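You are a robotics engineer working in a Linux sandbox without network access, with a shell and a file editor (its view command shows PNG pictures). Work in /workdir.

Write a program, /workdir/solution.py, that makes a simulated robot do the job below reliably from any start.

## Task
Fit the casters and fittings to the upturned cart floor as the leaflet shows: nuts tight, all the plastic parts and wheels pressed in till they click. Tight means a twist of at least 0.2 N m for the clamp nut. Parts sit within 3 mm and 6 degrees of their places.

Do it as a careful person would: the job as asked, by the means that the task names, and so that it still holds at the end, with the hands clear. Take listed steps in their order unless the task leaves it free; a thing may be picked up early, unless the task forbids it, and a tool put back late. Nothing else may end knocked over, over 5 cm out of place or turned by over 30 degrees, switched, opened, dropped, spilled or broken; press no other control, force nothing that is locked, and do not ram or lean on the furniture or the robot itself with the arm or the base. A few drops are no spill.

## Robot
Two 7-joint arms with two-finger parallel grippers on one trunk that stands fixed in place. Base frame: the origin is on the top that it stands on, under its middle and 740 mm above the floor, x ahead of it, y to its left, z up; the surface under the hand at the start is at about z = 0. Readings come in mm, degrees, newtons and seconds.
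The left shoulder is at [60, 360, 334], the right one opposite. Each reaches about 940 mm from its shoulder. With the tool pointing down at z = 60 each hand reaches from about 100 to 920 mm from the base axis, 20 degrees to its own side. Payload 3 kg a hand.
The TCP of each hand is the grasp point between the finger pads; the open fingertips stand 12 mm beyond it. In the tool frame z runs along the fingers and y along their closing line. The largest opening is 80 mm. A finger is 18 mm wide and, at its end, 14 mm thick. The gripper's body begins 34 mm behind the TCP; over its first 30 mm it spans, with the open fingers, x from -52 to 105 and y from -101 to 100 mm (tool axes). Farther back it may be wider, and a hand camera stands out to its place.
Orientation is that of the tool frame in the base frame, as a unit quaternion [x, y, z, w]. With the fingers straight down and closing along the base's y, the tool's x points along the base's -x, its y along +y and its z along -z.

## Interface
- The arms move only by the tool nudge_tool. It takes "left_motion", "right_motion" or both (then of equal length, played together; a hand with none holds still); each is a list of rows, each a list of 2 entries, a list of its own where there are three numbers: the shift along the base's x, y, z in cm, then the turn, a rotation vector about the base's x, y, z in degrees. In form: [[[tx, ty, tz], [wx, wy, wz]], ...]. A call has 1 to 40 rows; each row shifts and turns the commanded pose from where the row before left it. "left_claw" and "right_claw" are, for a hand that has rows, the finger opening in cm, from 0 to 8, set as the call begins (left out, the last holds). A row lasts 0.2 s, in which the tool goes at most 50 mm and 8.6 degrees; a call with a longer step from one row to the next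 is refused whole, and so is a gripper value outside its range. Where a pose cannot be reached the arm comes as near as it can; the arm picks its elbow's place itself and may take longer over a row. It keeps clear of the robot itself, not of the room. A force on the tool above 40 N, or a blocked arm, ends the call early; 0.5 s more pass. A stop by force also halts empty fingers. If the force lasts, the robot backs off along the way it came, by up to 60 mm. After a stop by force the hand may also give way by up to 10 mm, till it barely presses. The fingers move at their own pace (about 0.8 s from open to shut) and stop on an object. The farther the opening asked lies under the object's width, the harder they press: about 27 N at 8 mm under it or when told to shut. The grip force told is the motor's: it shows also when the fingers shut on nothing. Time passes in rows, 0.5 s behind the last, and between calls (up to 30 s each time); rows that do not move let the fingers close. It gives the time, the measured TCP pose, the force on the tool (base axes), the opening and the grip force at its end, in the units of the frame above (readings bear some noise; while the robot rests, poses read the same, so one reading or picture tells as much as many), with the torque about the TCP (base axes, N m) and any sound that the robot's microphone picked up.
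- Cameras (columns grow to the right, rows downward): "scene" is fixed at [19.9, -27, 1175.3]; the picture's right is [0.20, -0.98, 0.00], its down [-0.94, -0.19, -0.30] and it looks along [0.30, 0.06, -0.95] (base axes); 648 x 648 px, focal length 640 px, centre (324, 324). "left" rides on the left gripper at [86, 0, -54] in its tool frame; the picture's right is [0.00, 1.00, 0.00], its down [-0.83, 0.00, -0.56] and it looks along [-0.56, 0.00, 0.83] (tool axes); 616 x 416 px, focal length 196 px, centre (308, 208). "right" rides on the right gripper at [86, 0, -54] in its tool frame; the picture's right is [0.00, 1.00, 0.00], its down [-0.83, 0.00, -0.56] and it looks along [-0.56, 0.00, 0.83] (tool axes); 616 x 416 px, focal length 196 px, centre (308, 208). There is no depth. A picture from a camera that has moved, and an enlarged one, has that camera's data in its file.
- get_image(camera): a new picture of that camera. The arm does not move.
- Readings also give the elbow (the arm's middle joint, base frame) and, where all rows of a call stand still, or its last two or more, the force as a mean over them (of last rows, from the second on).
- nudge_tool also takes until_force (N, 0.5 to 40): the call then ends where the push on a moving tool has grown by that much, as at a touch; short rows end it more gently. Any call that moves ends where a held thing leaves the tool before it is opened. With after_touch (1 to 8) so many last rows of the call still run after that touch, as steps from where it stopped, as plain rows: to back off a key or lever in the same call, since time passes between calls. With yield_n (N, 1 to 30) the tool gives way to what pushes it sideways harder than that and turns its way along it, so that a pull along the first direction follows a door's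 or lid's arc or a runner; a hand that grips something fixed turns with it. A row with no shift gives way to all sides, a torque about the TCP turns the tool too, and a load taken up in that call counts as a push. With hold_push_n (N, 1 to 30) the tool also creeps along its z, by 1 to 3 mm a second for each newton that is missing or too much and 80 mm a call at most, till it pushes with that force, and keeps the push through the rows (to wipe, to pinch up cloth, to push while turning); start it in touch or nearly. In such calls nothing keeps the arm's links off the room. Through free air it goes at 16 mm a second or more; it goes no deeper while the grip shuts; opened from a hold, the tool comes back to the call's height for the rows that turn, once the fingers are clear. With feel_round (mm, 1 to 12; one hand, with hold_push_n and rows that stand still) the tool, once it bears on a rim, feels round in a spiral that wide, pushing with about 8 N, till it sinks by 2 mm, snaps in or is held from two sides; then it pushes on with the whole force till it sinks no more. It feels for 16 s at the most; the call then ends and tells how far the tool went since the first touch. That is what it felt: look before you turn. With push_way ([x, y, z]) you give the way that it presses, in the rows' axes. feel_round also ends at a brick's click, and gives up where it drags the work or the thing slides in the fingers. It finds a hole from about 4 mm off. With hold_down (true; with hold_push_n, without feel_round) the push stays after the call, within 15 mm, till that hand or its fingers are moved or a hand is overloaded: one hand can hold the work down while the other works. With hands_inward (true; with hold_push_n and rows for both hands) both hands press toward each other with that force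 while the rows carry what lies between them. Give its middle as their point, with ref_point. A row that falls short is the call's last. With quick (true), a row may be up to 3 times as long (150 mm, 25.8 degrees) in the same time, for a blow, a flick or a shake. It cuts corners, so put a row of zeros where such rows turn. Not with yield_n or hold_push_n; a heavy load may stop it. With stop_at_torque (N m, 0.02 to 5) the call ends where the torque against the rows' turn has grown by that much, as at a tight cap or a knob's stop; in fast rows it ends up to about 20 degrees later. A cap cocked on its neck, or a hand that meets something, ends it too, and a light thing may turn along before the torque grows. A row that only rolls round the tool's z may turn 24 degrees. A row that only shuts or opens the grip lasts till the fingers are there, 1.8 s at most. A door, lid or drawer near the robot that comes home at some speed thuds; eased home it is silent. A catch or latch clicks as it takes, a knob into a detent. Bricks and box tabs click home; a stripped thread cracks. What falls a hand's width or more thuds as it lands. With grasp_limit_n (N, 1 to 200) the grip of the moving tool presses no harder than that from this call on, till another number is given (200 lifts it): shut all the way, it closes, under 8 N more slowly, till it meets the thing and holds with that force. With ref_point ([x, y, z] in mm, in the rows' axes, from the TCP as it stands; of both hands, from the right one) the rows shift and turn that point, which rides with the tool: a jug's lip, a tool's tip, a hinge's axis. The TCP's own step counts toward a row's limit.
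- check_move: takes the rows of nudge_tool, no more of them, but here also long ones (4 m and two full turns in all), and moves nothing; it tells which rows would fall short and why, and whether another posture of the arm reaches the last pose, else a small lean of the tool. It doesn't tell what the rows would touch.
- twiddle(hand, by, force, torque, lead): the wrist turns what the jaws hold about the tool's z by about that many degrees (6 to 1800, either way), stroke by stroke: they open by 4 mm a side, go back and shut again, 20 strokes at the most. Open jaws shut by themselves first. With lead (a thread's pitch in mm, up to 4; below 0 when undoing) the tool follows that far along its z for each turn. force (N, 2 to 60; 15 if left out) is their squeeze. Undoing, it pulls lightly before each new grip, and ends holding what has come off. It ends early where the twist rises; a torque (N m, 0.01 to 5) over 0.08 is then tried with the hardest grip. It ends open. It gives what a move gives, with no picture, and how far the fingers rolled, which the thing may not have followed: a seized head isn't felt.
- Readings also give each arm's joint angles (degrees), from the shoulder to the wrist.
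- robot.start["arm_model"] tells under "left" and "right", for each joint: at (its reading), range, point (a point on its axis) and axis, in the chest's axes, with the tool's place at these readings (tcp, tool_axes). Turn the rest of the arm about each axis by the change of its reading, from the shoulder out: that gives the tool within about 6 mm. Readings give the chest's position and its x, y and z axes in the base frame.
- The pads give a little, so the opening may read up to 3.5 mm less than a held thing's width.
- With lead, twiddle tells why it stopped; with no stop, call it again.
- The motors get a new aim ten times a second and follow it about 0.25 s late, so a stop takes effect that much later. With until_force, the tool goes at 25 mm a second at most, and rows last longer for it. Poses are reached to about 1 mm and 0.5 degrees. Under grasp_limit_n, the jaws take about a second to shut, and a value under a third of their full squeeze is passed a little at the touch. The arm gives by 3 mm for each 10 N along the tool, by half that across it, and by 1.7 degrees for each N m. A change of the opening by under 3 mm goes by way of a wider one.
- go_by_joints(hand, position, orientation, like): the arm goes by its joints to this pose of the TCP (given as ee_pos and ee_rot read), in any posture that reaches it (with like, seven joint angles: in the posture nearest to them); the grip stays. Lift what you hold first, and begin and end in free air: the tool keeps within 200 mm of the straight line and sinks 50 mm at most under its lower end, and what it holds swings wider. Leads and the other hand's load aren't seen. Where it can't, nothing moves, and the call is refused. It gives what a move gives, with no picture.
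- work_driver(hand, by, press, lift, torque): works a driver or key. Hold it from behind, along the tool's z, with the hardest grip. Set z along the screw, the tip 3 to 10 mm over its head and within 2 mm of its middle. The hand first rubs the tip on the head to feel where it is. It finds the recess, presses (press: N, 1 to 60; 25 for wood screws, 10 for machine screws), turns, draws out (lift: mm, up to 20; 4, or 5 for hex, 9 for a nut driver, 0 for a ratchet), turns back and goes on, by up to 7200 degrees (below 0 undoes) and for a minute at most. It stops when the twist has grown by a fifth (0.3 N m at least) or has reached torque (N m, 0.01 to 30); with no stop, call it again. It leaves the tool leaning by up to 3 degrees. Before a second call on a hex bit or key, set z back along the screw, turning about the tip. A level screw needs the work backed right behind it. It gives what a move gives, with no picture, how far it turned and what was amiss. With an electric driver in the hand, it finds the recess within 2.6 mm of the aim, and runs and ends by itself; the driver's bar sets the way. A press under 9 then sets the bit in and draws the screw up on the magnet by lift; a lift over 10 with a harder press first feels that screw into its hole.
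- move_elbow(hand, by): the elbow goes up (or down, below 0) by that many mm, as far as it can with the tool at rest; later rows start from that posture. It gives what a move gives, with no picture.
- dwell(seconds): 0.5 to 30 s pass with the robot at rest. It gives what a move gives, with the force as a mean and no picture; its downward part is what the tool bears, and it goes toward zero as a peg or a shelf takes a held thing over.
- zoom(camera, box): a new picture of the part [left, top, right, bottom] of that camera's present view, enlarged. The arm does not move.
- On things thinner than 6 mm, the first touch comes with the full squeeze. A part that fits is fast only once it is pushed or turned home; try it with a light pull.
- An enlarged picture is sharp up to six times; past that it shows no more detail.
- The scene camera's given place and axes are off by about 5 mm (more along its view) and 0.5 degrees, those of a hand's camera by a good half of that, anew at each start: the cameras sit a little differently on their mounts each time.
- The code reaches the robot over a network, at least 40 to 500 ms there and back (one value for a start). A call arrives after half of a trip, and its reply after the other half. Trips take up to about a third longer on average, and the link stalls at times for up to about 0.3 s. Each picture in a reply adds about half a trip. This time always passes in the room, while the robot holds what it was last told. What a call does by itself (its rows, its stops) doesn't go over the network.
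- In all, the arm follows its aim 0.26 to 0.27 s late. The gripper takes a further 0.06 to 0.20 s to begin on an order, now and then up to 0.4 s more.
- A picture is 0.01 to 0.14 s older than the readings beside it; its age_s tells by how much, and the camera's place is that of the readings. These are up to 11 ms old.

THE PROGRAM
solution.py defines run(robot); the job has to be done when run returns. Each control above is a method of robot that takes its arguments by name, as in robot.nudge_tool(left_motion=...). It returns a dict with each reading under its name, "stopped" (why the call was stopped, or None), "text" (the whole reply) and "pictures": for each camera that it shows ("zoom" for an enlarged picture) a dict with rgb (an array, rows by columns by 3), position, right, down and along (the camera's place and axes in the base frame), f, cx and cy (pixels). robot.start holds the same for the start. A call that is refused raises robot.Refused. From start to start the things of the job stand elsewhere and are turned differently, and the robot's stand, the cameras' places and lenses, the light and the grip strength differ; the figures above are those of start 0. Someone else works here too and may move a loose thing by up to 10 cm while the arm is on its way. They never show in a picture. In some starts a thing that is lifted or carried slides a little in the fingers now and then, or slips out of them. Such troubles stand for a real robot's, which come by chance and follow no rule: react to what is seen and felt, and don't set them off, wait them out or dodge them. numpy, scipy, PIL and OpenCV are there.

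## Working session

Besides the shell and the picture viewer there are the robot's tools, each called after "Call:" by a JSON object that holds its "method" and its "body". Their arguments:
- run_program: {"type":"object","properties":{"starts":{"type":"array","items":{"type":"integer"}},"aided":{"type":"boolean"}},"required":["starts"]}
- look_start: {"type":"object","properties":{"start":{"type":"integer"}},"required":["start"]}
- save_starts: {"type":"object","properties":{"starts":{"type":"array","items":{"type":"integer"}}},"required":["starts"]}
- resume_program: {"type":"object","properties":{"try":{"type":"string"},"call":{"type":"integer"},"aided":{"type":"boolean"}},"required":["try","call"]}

Start 0 reads:
time_s: 0.0
left_ee_pos: [632.8, 283.3, 253.5]
left_ee_rot: [0.0, 1.0, 0.0, 0.0]
left_contact_force: [0.1, 0.0, 0.5]
left_moment: [-0.02, 0.03, 0.02]
left_gripper_width: 80.0
left_gripper_force: 0.1
left_joint angles: [4.7, 10.0, 3.0, 117.9, -0.7, 52.2, 8.1]
left_elbow: [194.2, 342.5, 632.3]
right_ee_pos: [663.1, -205.8, 288.6]
right_ee_rot: [0.0, 1.0, 0.0, 0.0]
right_contact_force: [-0.3, -0.1, 0.0]
right_moment: [0.02, -0.01, 0.04]
right_gripper_width: 80.4
right_gripper_force: 0.1
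right_joint angles: [10.7, 15.0, 3.9, 105.3, -1.2, 59.7, 15.1]
right_elbow: [217.0, -322.6, 617.5]
chest position: [0.0, 0.3, 333.9]
chest axes: [[1.0, 0.0, 0.0], [0.0, 1.0, 0.0], [0.0, 0.0, 1.0]]
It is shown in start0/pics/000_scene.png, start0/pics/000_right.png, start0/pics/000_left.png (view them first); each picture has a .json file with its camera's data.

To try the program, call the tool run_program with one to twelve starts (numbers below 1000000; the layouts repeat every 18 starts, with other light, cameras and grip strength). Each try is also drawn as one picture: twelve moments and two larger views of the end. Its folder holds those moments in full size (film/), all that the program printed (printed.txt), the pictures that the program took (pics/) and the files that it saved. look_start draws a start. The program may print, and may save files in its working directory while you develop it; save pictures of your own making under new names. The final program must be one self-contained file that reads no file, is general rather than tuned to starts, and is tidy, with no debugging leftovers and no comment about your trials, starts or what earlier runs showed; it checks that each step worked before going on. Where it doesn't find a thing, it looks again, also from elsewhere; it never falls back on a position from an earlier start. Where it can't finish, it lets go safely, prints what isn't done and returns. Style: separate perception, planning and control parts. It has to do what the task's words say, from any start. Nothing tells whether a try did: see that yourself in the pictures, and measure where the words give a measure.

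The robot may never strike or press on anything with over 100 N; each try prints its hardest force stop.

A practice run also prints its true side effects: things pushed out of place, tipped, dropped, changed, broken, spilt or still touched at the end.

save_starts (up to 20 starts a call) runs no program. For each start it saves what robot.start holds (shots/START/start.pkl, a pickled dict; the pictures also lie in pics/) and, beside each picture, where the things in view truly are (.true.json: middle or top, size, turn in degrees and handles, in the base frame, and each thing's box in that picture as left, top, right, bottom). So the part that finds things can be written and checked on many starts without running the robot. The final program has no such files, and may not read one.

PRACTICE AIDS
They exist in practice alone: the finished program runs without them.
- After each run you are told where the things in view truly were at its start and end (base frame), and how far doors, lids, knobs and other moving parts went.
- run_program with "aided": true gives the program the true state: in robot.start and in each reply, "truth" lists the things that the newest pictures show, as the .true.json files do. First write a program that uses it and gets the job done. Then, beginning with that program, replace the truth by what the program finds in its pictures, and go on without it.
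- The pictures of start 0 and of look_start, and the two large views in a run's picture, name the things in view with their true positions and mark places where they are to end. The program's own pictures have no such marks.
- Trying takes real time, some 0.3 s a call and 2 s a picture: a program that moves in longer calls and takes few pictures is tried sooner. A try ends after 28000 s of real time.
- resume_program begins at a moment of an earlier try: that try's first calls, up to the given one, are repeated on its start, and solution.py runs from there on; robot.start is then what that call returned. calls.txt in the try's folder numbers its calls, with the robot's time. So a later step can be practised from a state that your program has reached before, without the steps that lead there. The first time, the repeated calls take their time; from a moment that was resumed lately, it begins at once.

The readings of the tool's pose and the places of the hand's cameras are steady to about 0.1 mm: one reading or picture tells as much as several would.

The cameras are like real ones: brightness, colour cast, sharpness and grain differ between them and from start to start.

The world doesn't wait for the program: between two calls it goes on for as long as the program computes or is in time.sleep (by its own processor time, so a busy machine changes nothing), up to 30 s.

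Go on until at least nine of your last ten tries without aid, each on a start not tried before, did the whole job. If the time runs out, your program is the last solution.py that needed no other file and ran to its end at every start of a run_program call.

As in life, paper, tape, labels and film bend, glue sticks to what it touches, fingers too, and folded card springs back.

```bash
cd /workdir; ls -laR . | head -50; cat start0/pics/*.json; nproc; free -g; python3 --version
```

```text
.:
total 16
drwxr-xr-x  4 agent agent 4096 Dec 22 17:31 .
drwxr-xr-x 22 root  root  4096 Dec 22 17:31 ..
drwxr-xr-x  2 agent agent 4096 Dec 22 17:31 pics
drwxr-xr-x  3 agent agent 4096 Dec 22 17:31 start0

./pics:
total 8
drwxr-xr-x 2 agent agent 4096 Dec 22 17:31 .
drwxr-xr-x 4 agent agent 4096 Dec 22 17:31 ..

./start0:
total 12
drwxr-xr-x 3 agent agent 4096 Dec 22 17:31 .
drwxr-xr-x 4 agent agent 4096 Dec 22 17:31 ..
drwxr-xr-x 2 agent agent 4096 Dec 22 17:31 pics

./start0/pics:
total 1168
drwxr-xr-x 2 agent agent   4096 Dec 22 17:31 .
drwxr-xr-x 3 agent agent   4096 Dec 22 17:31 ..
-rw-r--r-- 1 agent agent    192 Jan  1  1970 000_left.json
-rw-r--r-- 1 agent agent 332227 Jan  1  1970 000_left.png
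-rw-r--r-- 1 agent agent    192 Jan  1  1970 000_right.json
-rw-r--r-- 1 agent agent 290039 Jan  1  1970 000_right.png
-rw-r--r-- 1 agent agent    193 Jan  1  1970 000_scene.json
-rw-r--r-- 1 agent agent 548573 Jan  1  1970 000_scene.png
{"position": [546.3, 282.8, 307.1], "right": [0.0003, 1.0, 0.0009], "down": [0.8269, -0.0007, 0.5624], "along": [0.5624, 0.0005, -0.8269], "f": 195.9, "cx": 308.0, "cy": 208.0, "age_s": 0.106}{"position": [576.8, -206.0, 342.1], "right": [0.0004, 1.0, 0.0013], "down": [0.8267, -0.001, 0.5626], "along": [0.5626, 0.0008, -0.8267], "f": 195.9, "cx": 308.0, "cy": 208.0, "age_s": 0.104}{"position": [19.9, -27.0, 1175.3], "right": [0.1952, -0.9808, 0.0], "down": [-0.935, -0.1861, -0.3018], "along": [0.296, 0.0589, -0.9534], "f": 639.5, "cx": 324.0, "cy": 324.0, "age_s": 0.131}2
               total        used        free      shared  buff/cache   available
Mem:               3           0           3           0           0           3
Swap:              0           0           0
Python 3.13.15
```

View /workdir/start0/pics/000_scene.png

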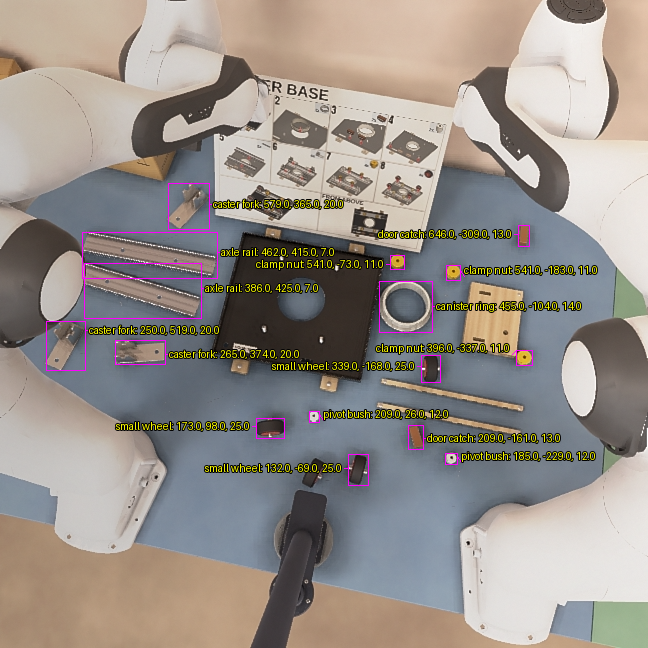

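View /workdir/start0/pics/000_right.png

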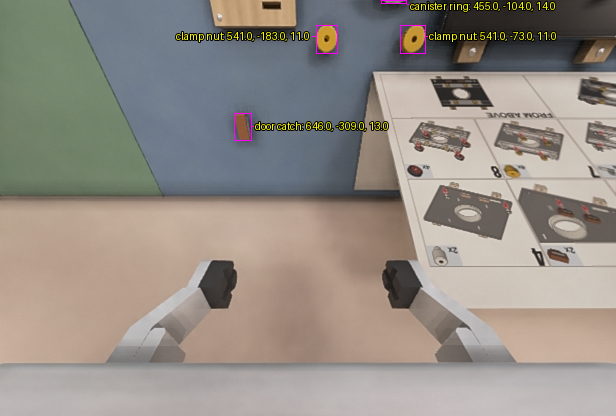

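View /workdir/start0/pics/000_left.png

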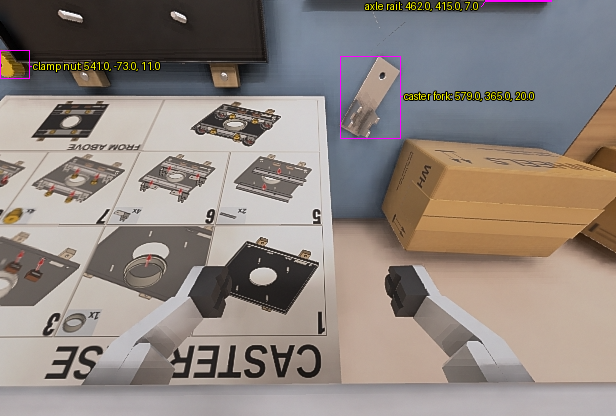

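Call:
{"method": "save_starts", "body": {"starts": [0,1,2,3,4,5,6,7,8,9,10,11,12,13,14,15,16,17]}}

```text
shots/0: start.pkl, pics/000_scene.true.json, pics/000_right.true.json, pics/000_left.true.json
shots/1: start.pkl, pics/000_scene.true.json, pics/000_right.true.json, pics/000_left.true.json
shots/2: start.pkl, pics/000_scene.true.json, pics/000_right.true.json, pics/000_left.true.json
shots/3: start.pkl, pics/000_scene.true.json, pics/000_right.true.json, pics/000_left.true.json
shots/4: start.pkl, pics/000_scene.true.json, pics/000_right.true.json, pics/000_left.true.json
shots/5: start.pkl, pics/000_scene.true.json, pics/000_right.true.json, pics/000_left.true.json
shots/6: start.pkl, pics/000_scene.true.json, pics/000_right.true.json, pics/000_left.true.json
shots/7: start.pkl, pics/000_scene.true.json, pics/000_right.true.json, pics/000_left.true.json
shots/8: start.pkl, pics/000_scene.true.json, pics/000_right.true.json, pics/000_left.true.json
shots/9: start.pkl, pics/000_scene.true.json, pics/000_right.true.json, pics/000_left.true.json
shots/10: start.pkl, pics/000_scene.true.json, pics/000_right.true.json, pics/000_left.true.json
shots/11: start.pkl, pics/000_scene.true.json, pics/000_right.true.json, pics/000_left.true.json
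shots/12: start.pkl, pics/000_scene.true.json, pics/000_right.true.json, pics/000_left.true.json
shots/13: start.pkl, pics/000_scene.true.json, pics/000_right.true.json, pics/000_left.true.json
shots/14: start.pkl, pics/000_scene.true.json, pics/000_right.true.json, pics/000_left.true.json
shots/15: start.pkl, pics/000_scene.true.json, pics/000_right.true.json, pics/000_left.true.json
shots/16: start.pkl, pics/000_scene.true.json, pics/000_right.true.json, pics/000_left.true.json
shots/17: start.pkl, pics/000_scene.true.json, pics/000_right.true.json, pics/000_left.true.json
```

Call:
{"method": "look_start", "body": {"start": 1}}

```text
time_s: 0.0
left_ee_pos: [472.6, 299.5, 293.4]
left_ee_rot: [0.0, 1.0, 0.0, 0.0]
left_contact_force: [-0.2, -0.4, -0.2]
left_moment: [-0.03, 0.04, -0.02]
left_gripper_width: 80.3
left_gripper_force: 0.0
left_joint angles: [5.2, -19.9, 3.1, 145.9, 1.3, 54.0, 7.3]
left_elbow: [29.8, 359.2, 659.6]
right_ee_pos: [503.3, -130.1, 310.4]
right_ee_rot: [0.0, 1.0, 0.0, 0.0]
right_contact_force: [-0.3, 0.1, 1.1]
right_moment: [0.0, 0.03, 0.02]
right_gripper_width: 79.9
right_gripper_force: 0.0
right_joint angles: [-10.7, -8.6, 37.1, 129.8, 6.1, 57.2, 22.8]
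right_elbow: [86.7, -317.7, 656.1]
chest position: [-0.1, -0.0, 334.0]
chest axes: [[1.0, 0.0, 0.0], [0.0, 1.0, 0.0], [0.0, 0.0, 1.0]]
pictures: runs/002_start1/pics/000_scene.png, runs/002_start1/pics/000_right.png, runs/002_start1/pics/000_left.png
```

```bash
cd /workdir; ls -R shots/0 runs; cat shots/0/pics/000_scene.true.json; echo; python3 -c "
import pickle
d=pickle.load(open('shots/0/start.pkl','rb'))
for k,v in d.items():
    if k=='pictures':
        for c,p in v.items(): print(c,{a:(b if a!='rgb' else b.shape) for a,b in p.items()})
    else: print(k,v)
"
```

```text
runs:
002_start1

runs/002_start1:
pics

runs/002_start1/pics:
000_left.json
000_left.png
000_right.json
000_right.png
000_scene.json
000_scene.png

shots/0:
pics
start.pkl

shots/0/pics:
000_left.json
000_left.png
000_left.true.json
000_right.json
000_right.png
000_right.true.json
000_scene.json
000_scene.png
000_scene.true.json
{"time_s": 0.0, "things": [{"name": "axle rail", "centre": [386.0, 425.0, 7.0], "size": [268.0, 40.0, 14.0], "yaw": -96.0, "tilt": 0, "foot_top_z": [0.0, 14.0], "box": [84, 263, 201, 318]}, {"name": "axle rail", "centre": [462.0, 415.0, 7.0], "size": [268.0, 40.0, 14.0], "yaw": -90.0, "tilt": 0, "foot_top_z": [0.0, 14.0], "box": [82, 232, 217, 278]}, {"name": "caster fork", "centre": [579.0, 365.0, 20.0], "size": [34.0, 90.0, 40.0], "yaw": -117.0, "tilt": 0, "foot_top_z": [0.0, 40.0], "box": [168, 183, 209, 229]}, {"name": "caster fork", "centre": [265.0, 374.0, 20.0], "size": [34.0, 90.0, 40.0], "yaw": 16.0, "tilt": 0, "foot_top_z": [0.0, 40.0], "box": [115, 340, 165, 364]}, {"name": "caster fork", "centre": [250.0, 519.0, 20.0], "size": [34.0, 90.0, 40.0], "yaw": -102.0, "tilt": 0, "foot_top_z": [0.0, 40.0], "box": [46, 321, 85, 370]}, {"name": "canister ring", "centre":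 [455.0, -104.0, 14.0], "size": [102.0, 102.0, 28.0], "yaw": -89.0, "tilt": 0, "foot_top_z": [0.0, 28.0], "box": [379, 281, 432, 332]}, {"name": "door catch", "centre": [209.0, -161.0, 13.0], "size": [38.0, 16.0, 25.0], "yaw": -153.0, "tilt": 0, "foot_top_z": [0.0, 25.0], "box": [408, 425, 423, 449]}, {"name": "door catch", "centre": [646.0, -309.0, 13.0], "size": [38.0, 16.0, 25.0], "yaw": 1.0, "tilt": 0, "foot_top_z": [0.0, 25.0], "box": [518, 225, 529, 246]}, {"name": "pivot bush", "centre": [209.0, 26.0, 12.0], "size": [18.0, 18.0, 24.0], "yaw": 132.0, "tilt": 0, "foot_top_z": [0.0, 24.0], "box": [309, 411, 319, 422]}, {"name": "pivot bush", "centre": [185.0, -229.0, 12.0], "size": [18.0, 18.0, 24.0], "yaw": 146.0, "tilt": 0, "foot_top_z": [0.0, 24.0], "box": [445, 453, 457, 464]}, {"name": "clamp nut", "centre": [541.0, -73.0, 11.0], "size": [26.0, 26.0, 22.0], "yaw": -65.0, "tilt": 0, "foot_top_z": [0.0, 22.0], "box": [390, 255, 404, 269]}, {"name": "clamp nut", "centre": [396.0, -337.0, 11.0], "size": [26.0, 26.0, 22.0], "yaw": 36.0, "tilt": 0, "foot_top_z": [0.0, 22.0], "box": [516, 350, 532, 365]}, {"name": "clamp nut", "centre": [541.0, -183.0, 11.0], "size": [26.0, 26.0, 22.0], "yaw": 154.0, "tilt": 0, "foot_top_z": [0.0, 22.0], "box": [446, 265, 460, 280]}, {"name": "small wheel", "centre": [173.0, 98.0, 25.0], "size": [34.0, 49.0, 49.0], "yaw": 17.0, "tilt": 0, "foot_top_z": [0.0, 49.0], "box": [256, 418, 284, 438]}, {"name": "small wheel", "centre": [132.0, -69.0, 25.0], "size": [34.0, 49.0, 49.0], "yaw": 86.0, "tilt": 0, "foot_top_z": [0.0, 49.0], "box": [348, 454, 368, 485]}, {"name": "small wheel", "centre": [339.0, -168.0, 25.0], "size": [34.0, 49.0, 49.0], "yaw": 100.0, "tilt": 0, "foot_top_z": [0.0, 49.0], "box": [421, 355, 440, 382]}]}
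stopped None
text time_s: 0.0
left_ee_pos: [632.8, 283.3, 253.5]
left_ee_rot: [0.0, 1.0, 0.0, 0.0]
left_contact_force: [0.1, 0.0, 0.5]
left_moment: [-0.02, 0.03, 0.02]
left_gripper_width: 80.0
left_gripper_force: 0.1
left_joint angles: [4.7, 10.0, 3.0, 117.9, -0.7, 52.2, 8.1]
left_elbow: [194.2, 342.5, 632.3]
right_ee_pos: [663.1, -205.8, 288.6]
right_ee_rot: [0.0, 1.0, 0.0, 0.0]
right_contact_force: [-0.3, -0.1, 0.0]
right_moment: [0.02, -0.01, 0.04]
right_gripper_width: 80.4
right_gripper_force: 0.1
right_joint angles: [10.7, 15.0, 3.9, 105.3, -1.2, 59.7, 15.1]
right_elbow: [217.0, -322.6, 617.5]
chest position: [0.0, 0.3, 333.9]
chest axes: [[1.0, 0.0, 0.0], [0.0, 1.0, 0.0], [0.0, 0.0, 1.0]]
time_s 0.0
left_ee_pos [632.8, 283.3, 253.5]
left_ee_rot [0.0, 1.0, 0.0, 0.0]
left_contact_force [0.1, 0.0, 0.5]
left_moment [-0.02, 0.03, 0.02]
left_gripper_width 80.0
left_gripper_force 0.1
left_joint angles [4.7, 10.0, 3.0, 117.9, -0.7, 52.2, 8.1]
left_elbow [194.2, 342.5, 632.3]
right_ee_pos [663.1, -205.8, 288.6]
right_ee_rot [0.0, 1.0, 0.0, 0.0]
right_contact_force [-0.3, -0.1, 0.0]
right_moment [0.02, -0.01, 0.04]
right_gripper_width 80.4
right_gripper_force 0.1
right_joint angles [10.7, 15.0, 3.9, 105.3, -1.2, 59.7, 15.1]
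right_elbow [217.0, -322.6, 617.5]
chest position [0.0, 0.3, 333.9]
chest axes [[1.0, 0.0, 0.0], [0.0, 1.0, 0.0], [0.0, 0.0, 1.0]]
scene {'position': array([  19.9,  -27. , 1175.3]), 'right': array([ 0.1952, -0.9808,  0.    ]), 'down': array([-0.935 , -0.1861, -0.3018]), 'along': array([ 0.296 ,  0.0589, -0.9534]), 'f': 639.5, 'cx': 324.0, 'cy': 324.0, 'age_s': 0.131, 'rgb': (648, 648, 3)}
right {'position': array([ 576.8, -206. ,  342.1]), 'right': array([4.0e-04, 1.0e+00, 1.3e-03]), 'down': array([ 0.8267, -0.001 ,  0.5626]), 'along': array([ 5.626e-01,  8.000e-04, -8.267e-01]), 'f': 195.9, 'cx': 308.0, 'cy': 208.0, 'age_s': 0.104, 'rgb': (416, 616, 3)}
left {'position': array([546.3, 282.8, 307.1]), 'right': array([3.e-04, 1.e+00, 9.e-04]), 'down': array([ 8.269e-01, -7.000e-04,  5.624e-01]), 'along': array([ 5.624e-01,  5.000e-04, -8.269e-01]), 'f': 195.9, 'cx': 308.0, 'cy': 208.0, 'age_s': 0.106, 'rgb': (416, 616, 3)}
arm_model {'left': {'at': [4.74, 9.95, 3.0, 117.9, -0.66, 52.16, 8.1], 'range': [[-164.0, 164.0], [-99.0, 99.0], [-164.0, 164.0], [6.0, 174.0], [-164.0, 164.0], [-33.0, 179.0], [-209.0, 119.0]], 'point': [[60.0, 360.0, 0.0], [60.0, 360.0, 0.0], [114.4, 355.5, 311.3], [194.9, 344.5, 297.0], [545.4, 295.6, 126.7], [545.4, 295.6, 126.7], [632.6, 283.2, 19.7]], 'axis': [[0.0, 0.0, -1.0], [0.0826, 0.9966, 0.0], [-0.1722, 0.0143, -0.985], [0.1339, 0.991, -0.0091], [-0.7819, 0.1113, 0.6134], [0.1409, 0.99, 0.0], [-0.0001, 0.0, 1.0]], 'slides': [False, False, False, False, False, False, False], 'tcp': [632.6, 283.2, -80.3], 'tool_axes': [[-1.0, -0.0001, -0.0001], [-0.0001, 1.0, 0.0], [0.0001, 0.0, -1.0]]}, 'right': {'at': [10.73, 15.02, 3.92, 105.3, -1.18, 59.72, 15.12], 'range': [[-164.0, 164.0], [-99.0, 99.0], [-164.0, 164.0], [6.0, 174.0], [-164.0, 164.0],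 [-33.0, 179.0], [-209.0, 119.0]], 'point': [[60.0, -360.0, 0.0], [60.0, -360.0, 0.0], [140.4, -344.8, 305.2], [217.5, -324.4, 283.9], [578.2, -228.7, 161.5], [578.2, -228.7, 161.5], [663.2, -205.8, 54.5]], 'axis': [[0.0, 0.0, 1.0], [-0.1862, 0.9825, 0.0], [0.2546, 0.0482, 0.9659], [-0.2507, 0.9679, 0.0177], [0.8337, 0.2252, -0.5043], [-0.2607, 0.9654, 0.0], [0.0, 0.0, -1.0]], 'slides': [False, False, False, False, False, False, False], 'tcp': [663.2, -205.8, -45.5], 'tool_axes': [[-1.0, 0.0, 0.0], [0.0, 1.0, 0.0], [0.0, 0.0, -1.0]]}}
```

View /workdir/runs/002_start1/pics/000_scene.png

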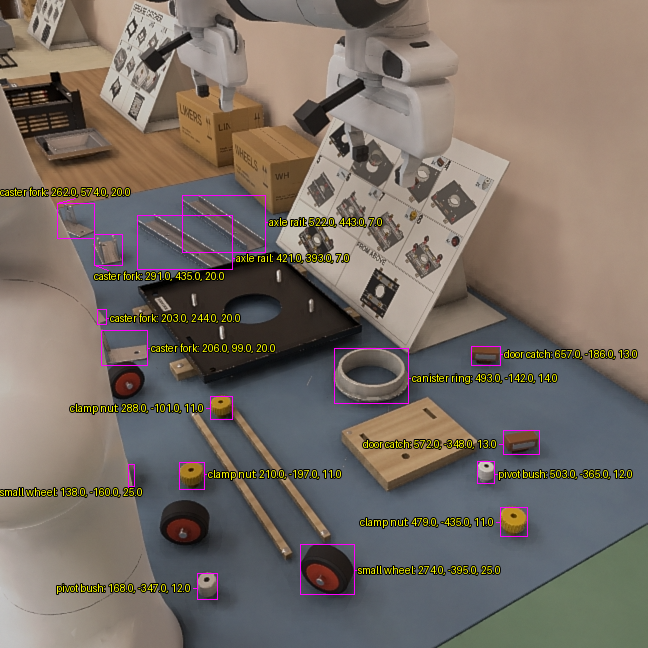

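```bash
cd /workdir; mkdir -p view; cat > mont.py <<'E'
import pickle, numpy as np
from PIL import Image, ImageDraw
for g in range(3):
    im=Image.new('RGB',(648*3,648*2))
    for k in range(6):
        s=g*6+k
        d=pickle.load(open(f'shots/{s}/start.pkl','rb'))
        p=d['pictures']['scene']
        print(s,p['rgb'].shape,p['position'],p['along'],p['f'],d['left_ee_pos'],d['right_ee_pos'],d['chest position'],d['pictures']['left']['f'],d['pictures']['left']['rgb'].shape, d['arm_model']['left']['point'][0])
        i=Image.fromarray(p['rgb']).resize((648,648)); ImageDraw.Draw(i).text((5,5),str(s),fill=(255,0,0))
        im.paste(i,(648*(k%3),648*(k//3)))
    im.save(f'view/m{g}.png')
E
python3 mont.py
```

```text
0 (648, 648, 3) [  19.9  -27.  1175.3] [ 0.296   0.0589 -0.9534] 639.5 [632.8, 283.3, 253.5] [663.1, -205.8, 288.6] [0.0, 0.3, 333.9] 195.9 (416, 616, 3) [60.0, 360.0, 0.0]
1 (648, 648, 3) [  41.2 -791.3  593.8] [ 0.4216  0.7324 -0.5346] 712.7 [472.6, 299.5, 293.4] [503.3, -130.1, 310.4] [-0.1, -0.0, 334.0] 195.9 (416, 616, 3) [60.0, 360.0, 0.0]
2 (648, 648, 3) [ -10.5   54.4 1229.4] [ 0.2493 -0.0076 -0.9684] 663.8 [505.3, 442.8, 251.0] [534.9, -44.9, 294.7] [0.3, -0.2, 334.1] 195.9 (416, 616, 3) [60.0, 360.0, 0.0]
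3 (648, 648, 3) [  19.4  132.3 1207.2] [ 0.3026 -0.1058 -0.9472] 730.4 [526.7, 327.8, 260.2] [694.4, -360.2, 260.1] [-0.1, -0.0, 333.9] 195.9 (416, 616, 3) [60.0, 360.0, 0.0]
4 (648, 648, 3) [  18.3  -53.5 1154.4] [ 0.3082 -0.0422 -0.9504] 601.8 [573.5, 5.5, 340.5] [454.9, -480.0, 339.1] [-0.1, -0.1, 334.0] 195.9 (416, 616, 3) [60.0, 360.0, 0.0]
5 (648, 648, 3) [102.1 918.8 436.9] [ 0.3634 -0.8487 -0.3842] 734.4 [634.0, 174.6, 326.7] [577.4, -306.8, 318.2] [-0.1, 0.1, 333.9] 195.9 (416, 616, 3) [60.0, 360.0, 0.0]
6 (648, 648, 3) [-1155.7  2181.6  1323.6] [ 0.5467 -0.7225 -0.4232] 890.2 [464.8, 240.8, 301.3] [509.7, -104.8, 353.9] [-0.0, 0.0, 333.9] 195.9 (416, 616, 3) [60.0, 360.0, 0.0]
7 (648, 648, 3) [  72.4   98.7 1202.5] [ 0.2077 -0.057  -0.9765] 730.4 [537.0, 403.8, 281.0] [629.0, -34.0, 332.3] [-0.1, 0.2, 334.0] 195.9 (416, 616, 3) [60.0, 360.0, 0.0]
8 (648, 648, 3) [  62.   144.8 1180.6] [ 0.1459 -0.0849 -0.9856] 616.0 [581.9, 319.0, 289.9] [603.1, -126.5, 266.4] [-0.0, -0.1, 334.2] 195.9 (416, 616, 3) [60.0, 360.0, 0.0]
9 (648, 648, 3) [  31.3  -32.2 1117.5] [ 0.203   0.0612 -0.9773] 575.6 [566.6, 284.5, 352.6] [615.4, -154.0, 262.9] [0.1, 0.1, 334.1] 195.9 (416, 616, 3) [60.0, 360.0, 0.0]
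10 (648, 648, 3) [  16.2   27.1 1139.8] [ 0.2928  0.0394 -0.9554] 594.2 [558.3, 324.9, 331.1] [565.0, -126.6, 256.1] [-0.0, 0.0, 334.1] 195.9 (416, 616, 3) [60.0, 360.0, 0.0]
11 (648, 648, 3) [-519.6 -918.6  921.7] [ 0.6182  0.5242 -0.5857] 824.1 [620.9, -34.2, 329.4] [452.5, -490.8, 344.9] [-0.0, 0.1, 334.0] 195.9 (416, 616, 3) [60.0, 360.0, 0.0]
12 (648, 648, 3) [ -29.5  164.1 1147.6] [ 0.2408 -0.1385 -0.9607] 619.6 [554.2, 78.7, 324.8] [469.4, -348.2, 321.1] [-0.2, 0.1, 334.0] 195.9 (416, 616, 3) [60.0, 360.0, 0.0]
13 (648, 648, 3) [  29.2 -180.5 1120.4] [ 0.2699  0.2153 -0.9385] 666.9 [486.3, 285.6, 334.4] [657.2, -166.5, 318.0] [-0.1, -0.3, 333.9] 195.9 (416, 616, 3) [60.0, 360.0, 0.0]
14 (648, 648, 3) [ 109.7  103.3 1135.6] [ 0.1431 -0.0108 -0.9897] 592.4 [470.6, 479.8, 294.3] [584.4, -111.9, 293.4] [-0.2, 0.1, 334.1] 195.9 (416, 616, 3) [60.0, 360.0, 0.0]
15 (648, 648, 3) [ -65.2   68.1 1194.2] [ 0.2403 -0.1161 -0.9637] 684.3 [558.0, 46.3, 352.1] [440.0, -406.8, 358.5] [0.1, -0.1, 334.0] 195.9 (416, 616, 3) [60.0, 360.0, 0.0]
16 (648, 648, 3) [  -6.4  127.5 1173.7] [ 0.2853 -0.0746 -0.9555] 626.9 [455.1, 290.1, 316.5] [579.3, -66.1, 262.3] [-0.0, 0.1, 334.0] 195.9 (416, 616, 3) [60.0, 360.0, 0.0]
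17 (648, 648, 3) [  -2.4  170.1 1154.5] [ 0.1861 -0.2027 -0.9614] 619.1 [683.5, 32.5, 262.4] [419.5, -398.9, 326.8] [-0.0, 0.1, 334.0] 195.9 (416, 616, 3) [60.0, 360.0, 0.0]
```

View /workdir/view/m0.png

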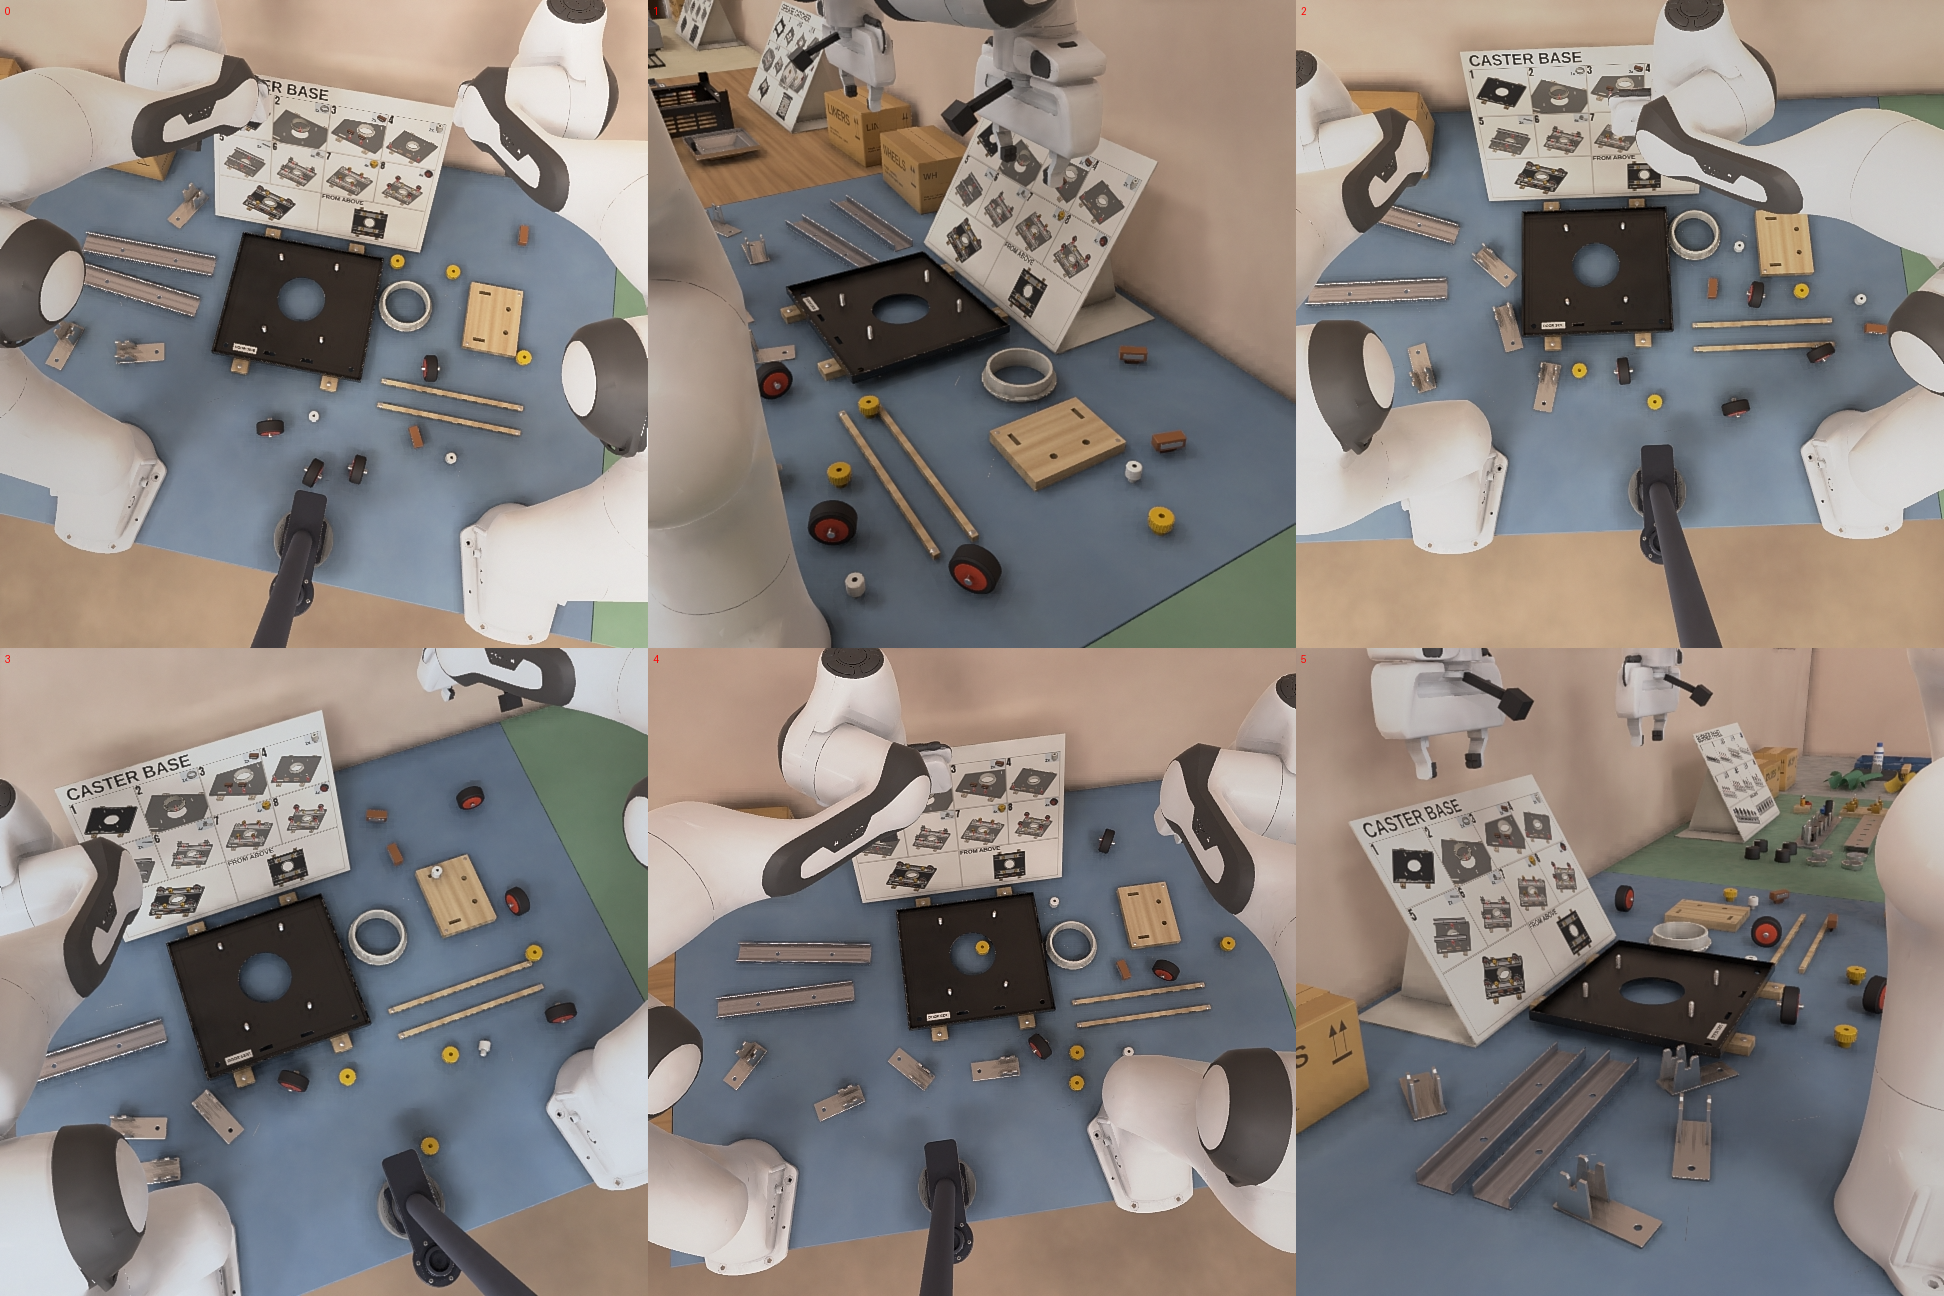

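View /workdir/view/m1.png

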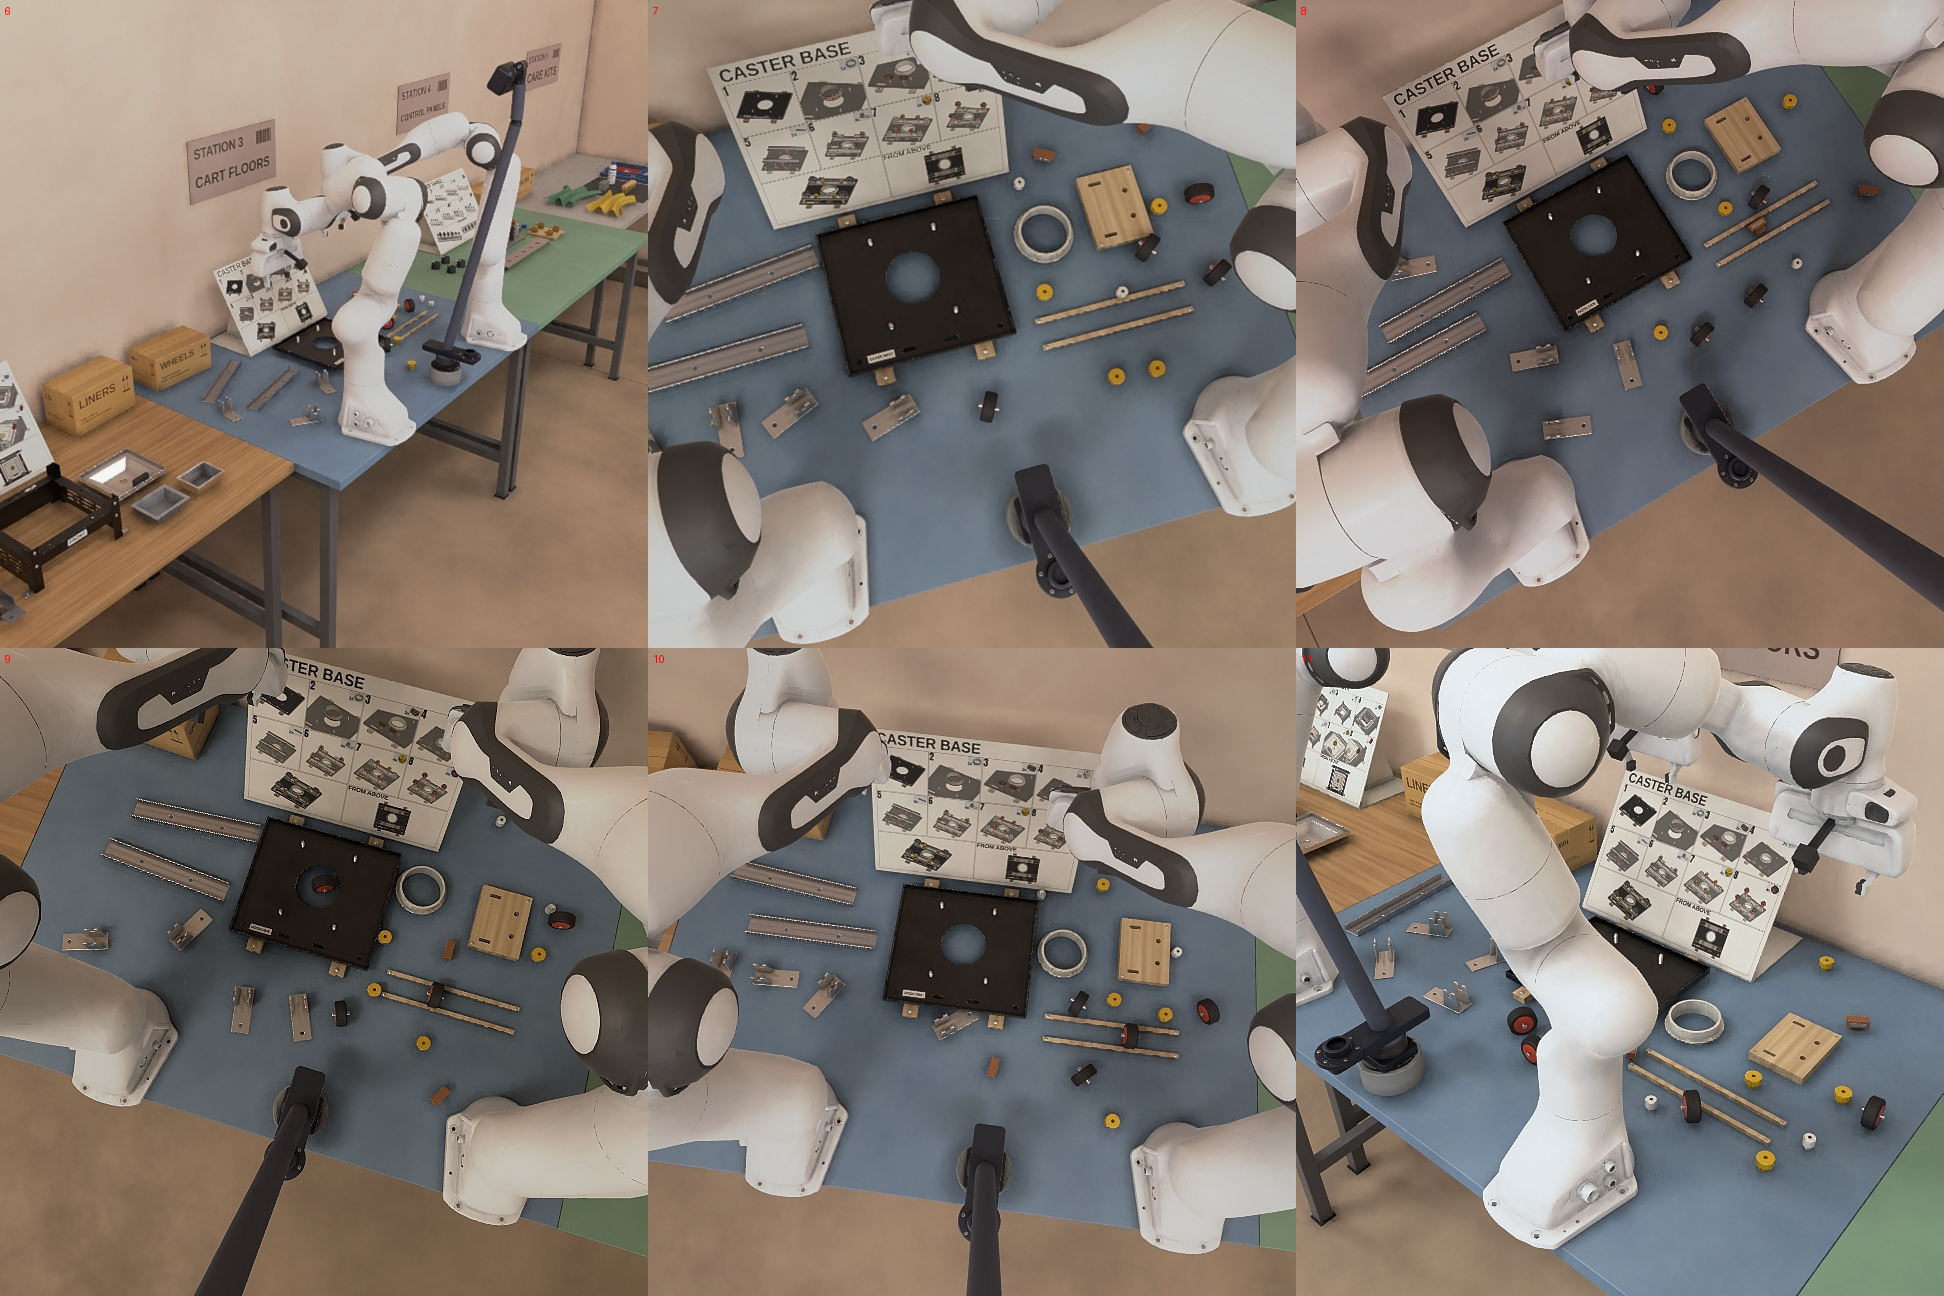

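View /workdir/view/m2.png

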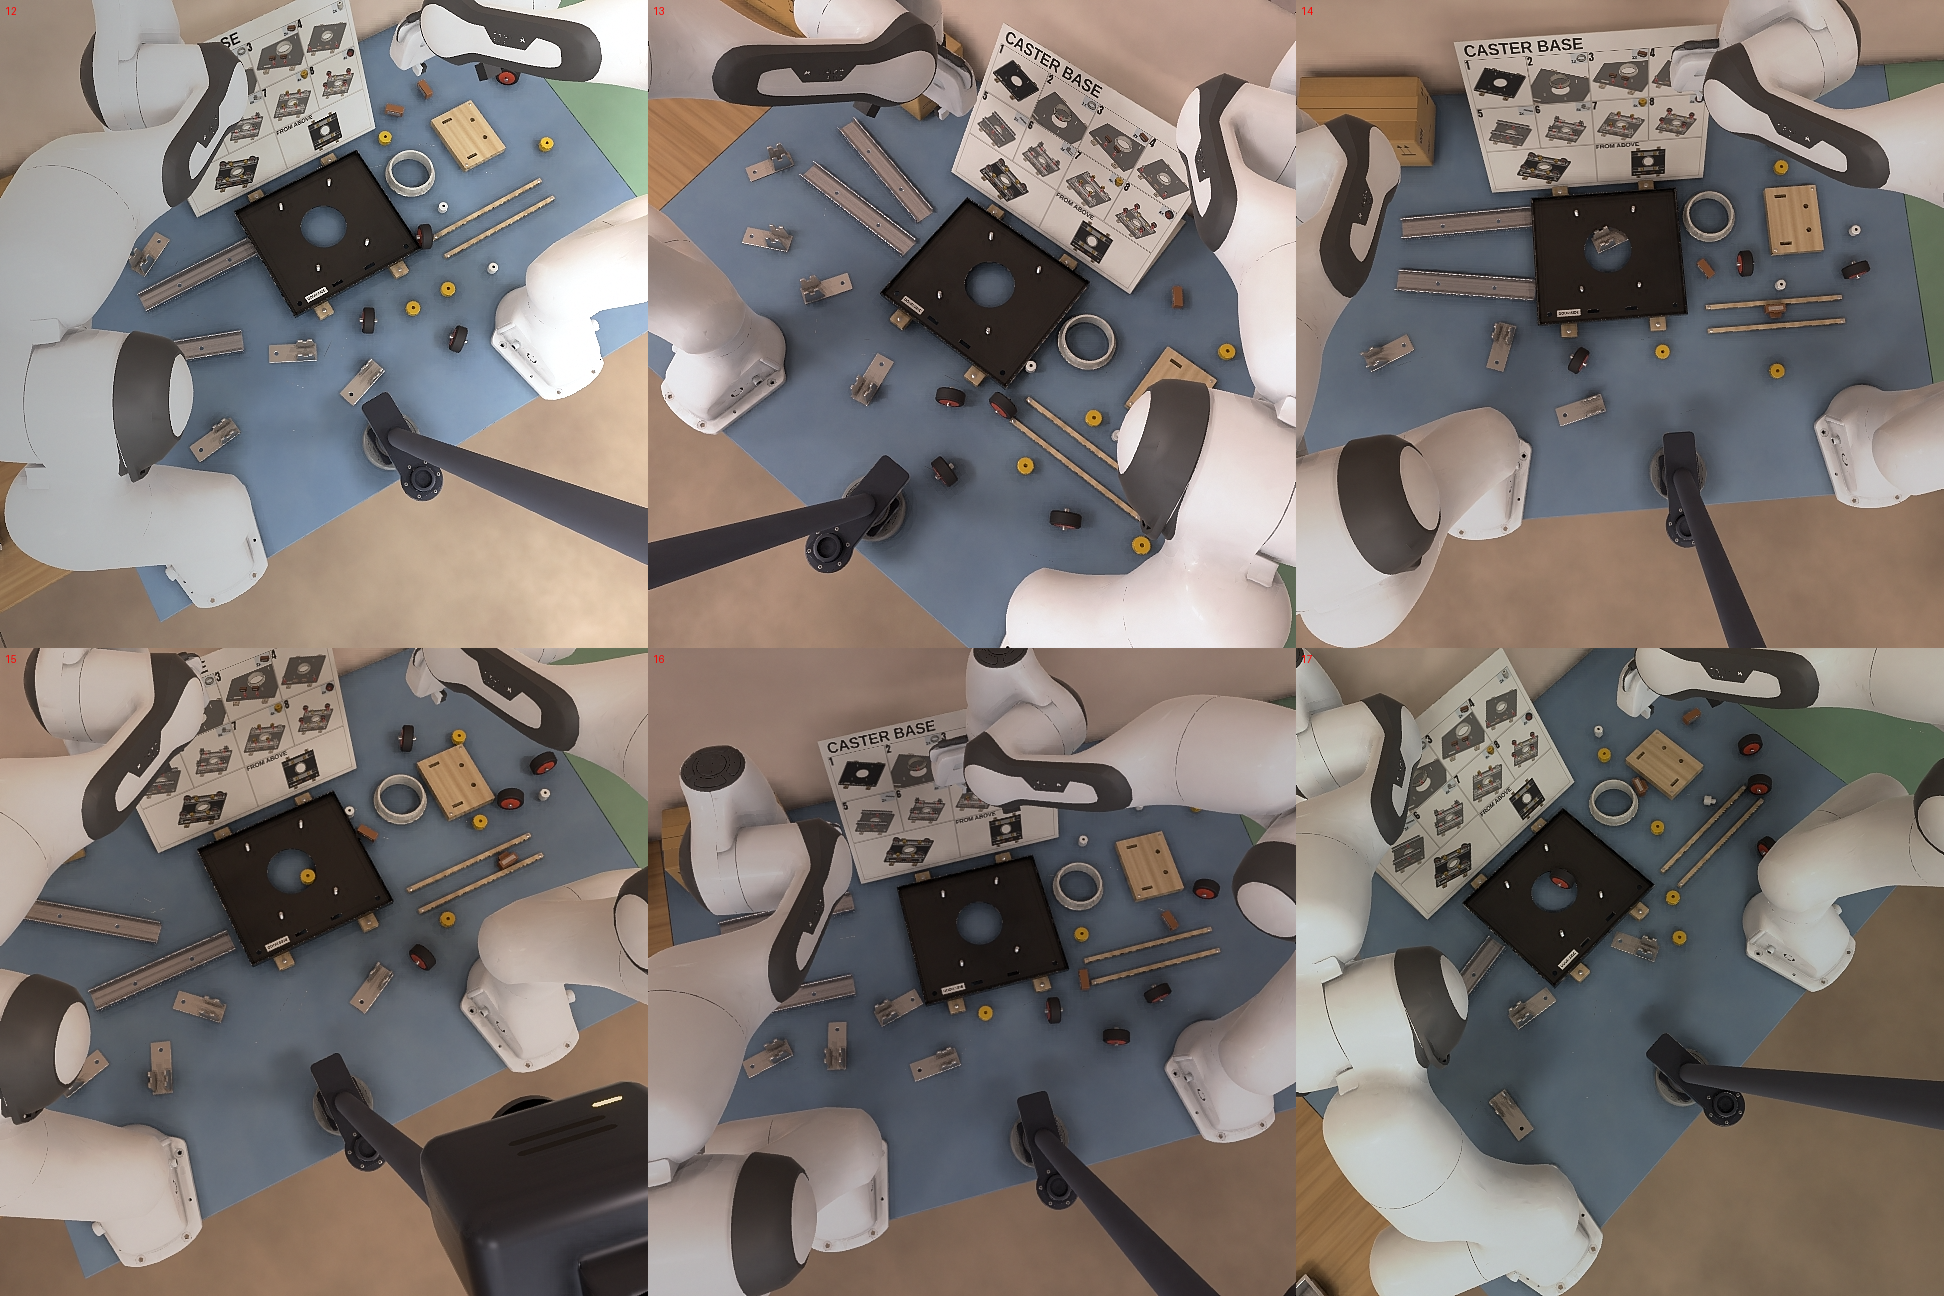

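```bash
cd /workdir; cat > solution.py <<'E'
import numpy as np
from PIL import Image
def run(robot):
    print(robot.start.get('truth'))
    r=robot.nudge_tool(left_motion=[[[-0.5,2,0.5],[0,0,0]]]*10,right_motion=[[[-0.5,-3,0.5],[0,0,0]]]*10)
    print(r['text']); print(r.keys())
    r=robot.get_image(camera='scene')
    print(r['text']); print(r.keys())
    for i,b in enumerate([[160,40,290,170],[270,40,400,170],[160,100,290,230],[270,100,400,230],[215,195,395,375],[215,195,315,295],[215,275,315,375],[295,275,395,375],[380,200,540,360]]):
        r=robot.zoom(camera='scene',box=b)
        print(r['text'], {k:(v if k!='rgb' else v.shape) for k,v in r['pictures']['zoom'].items()})
E
```

```text
(no output)
```

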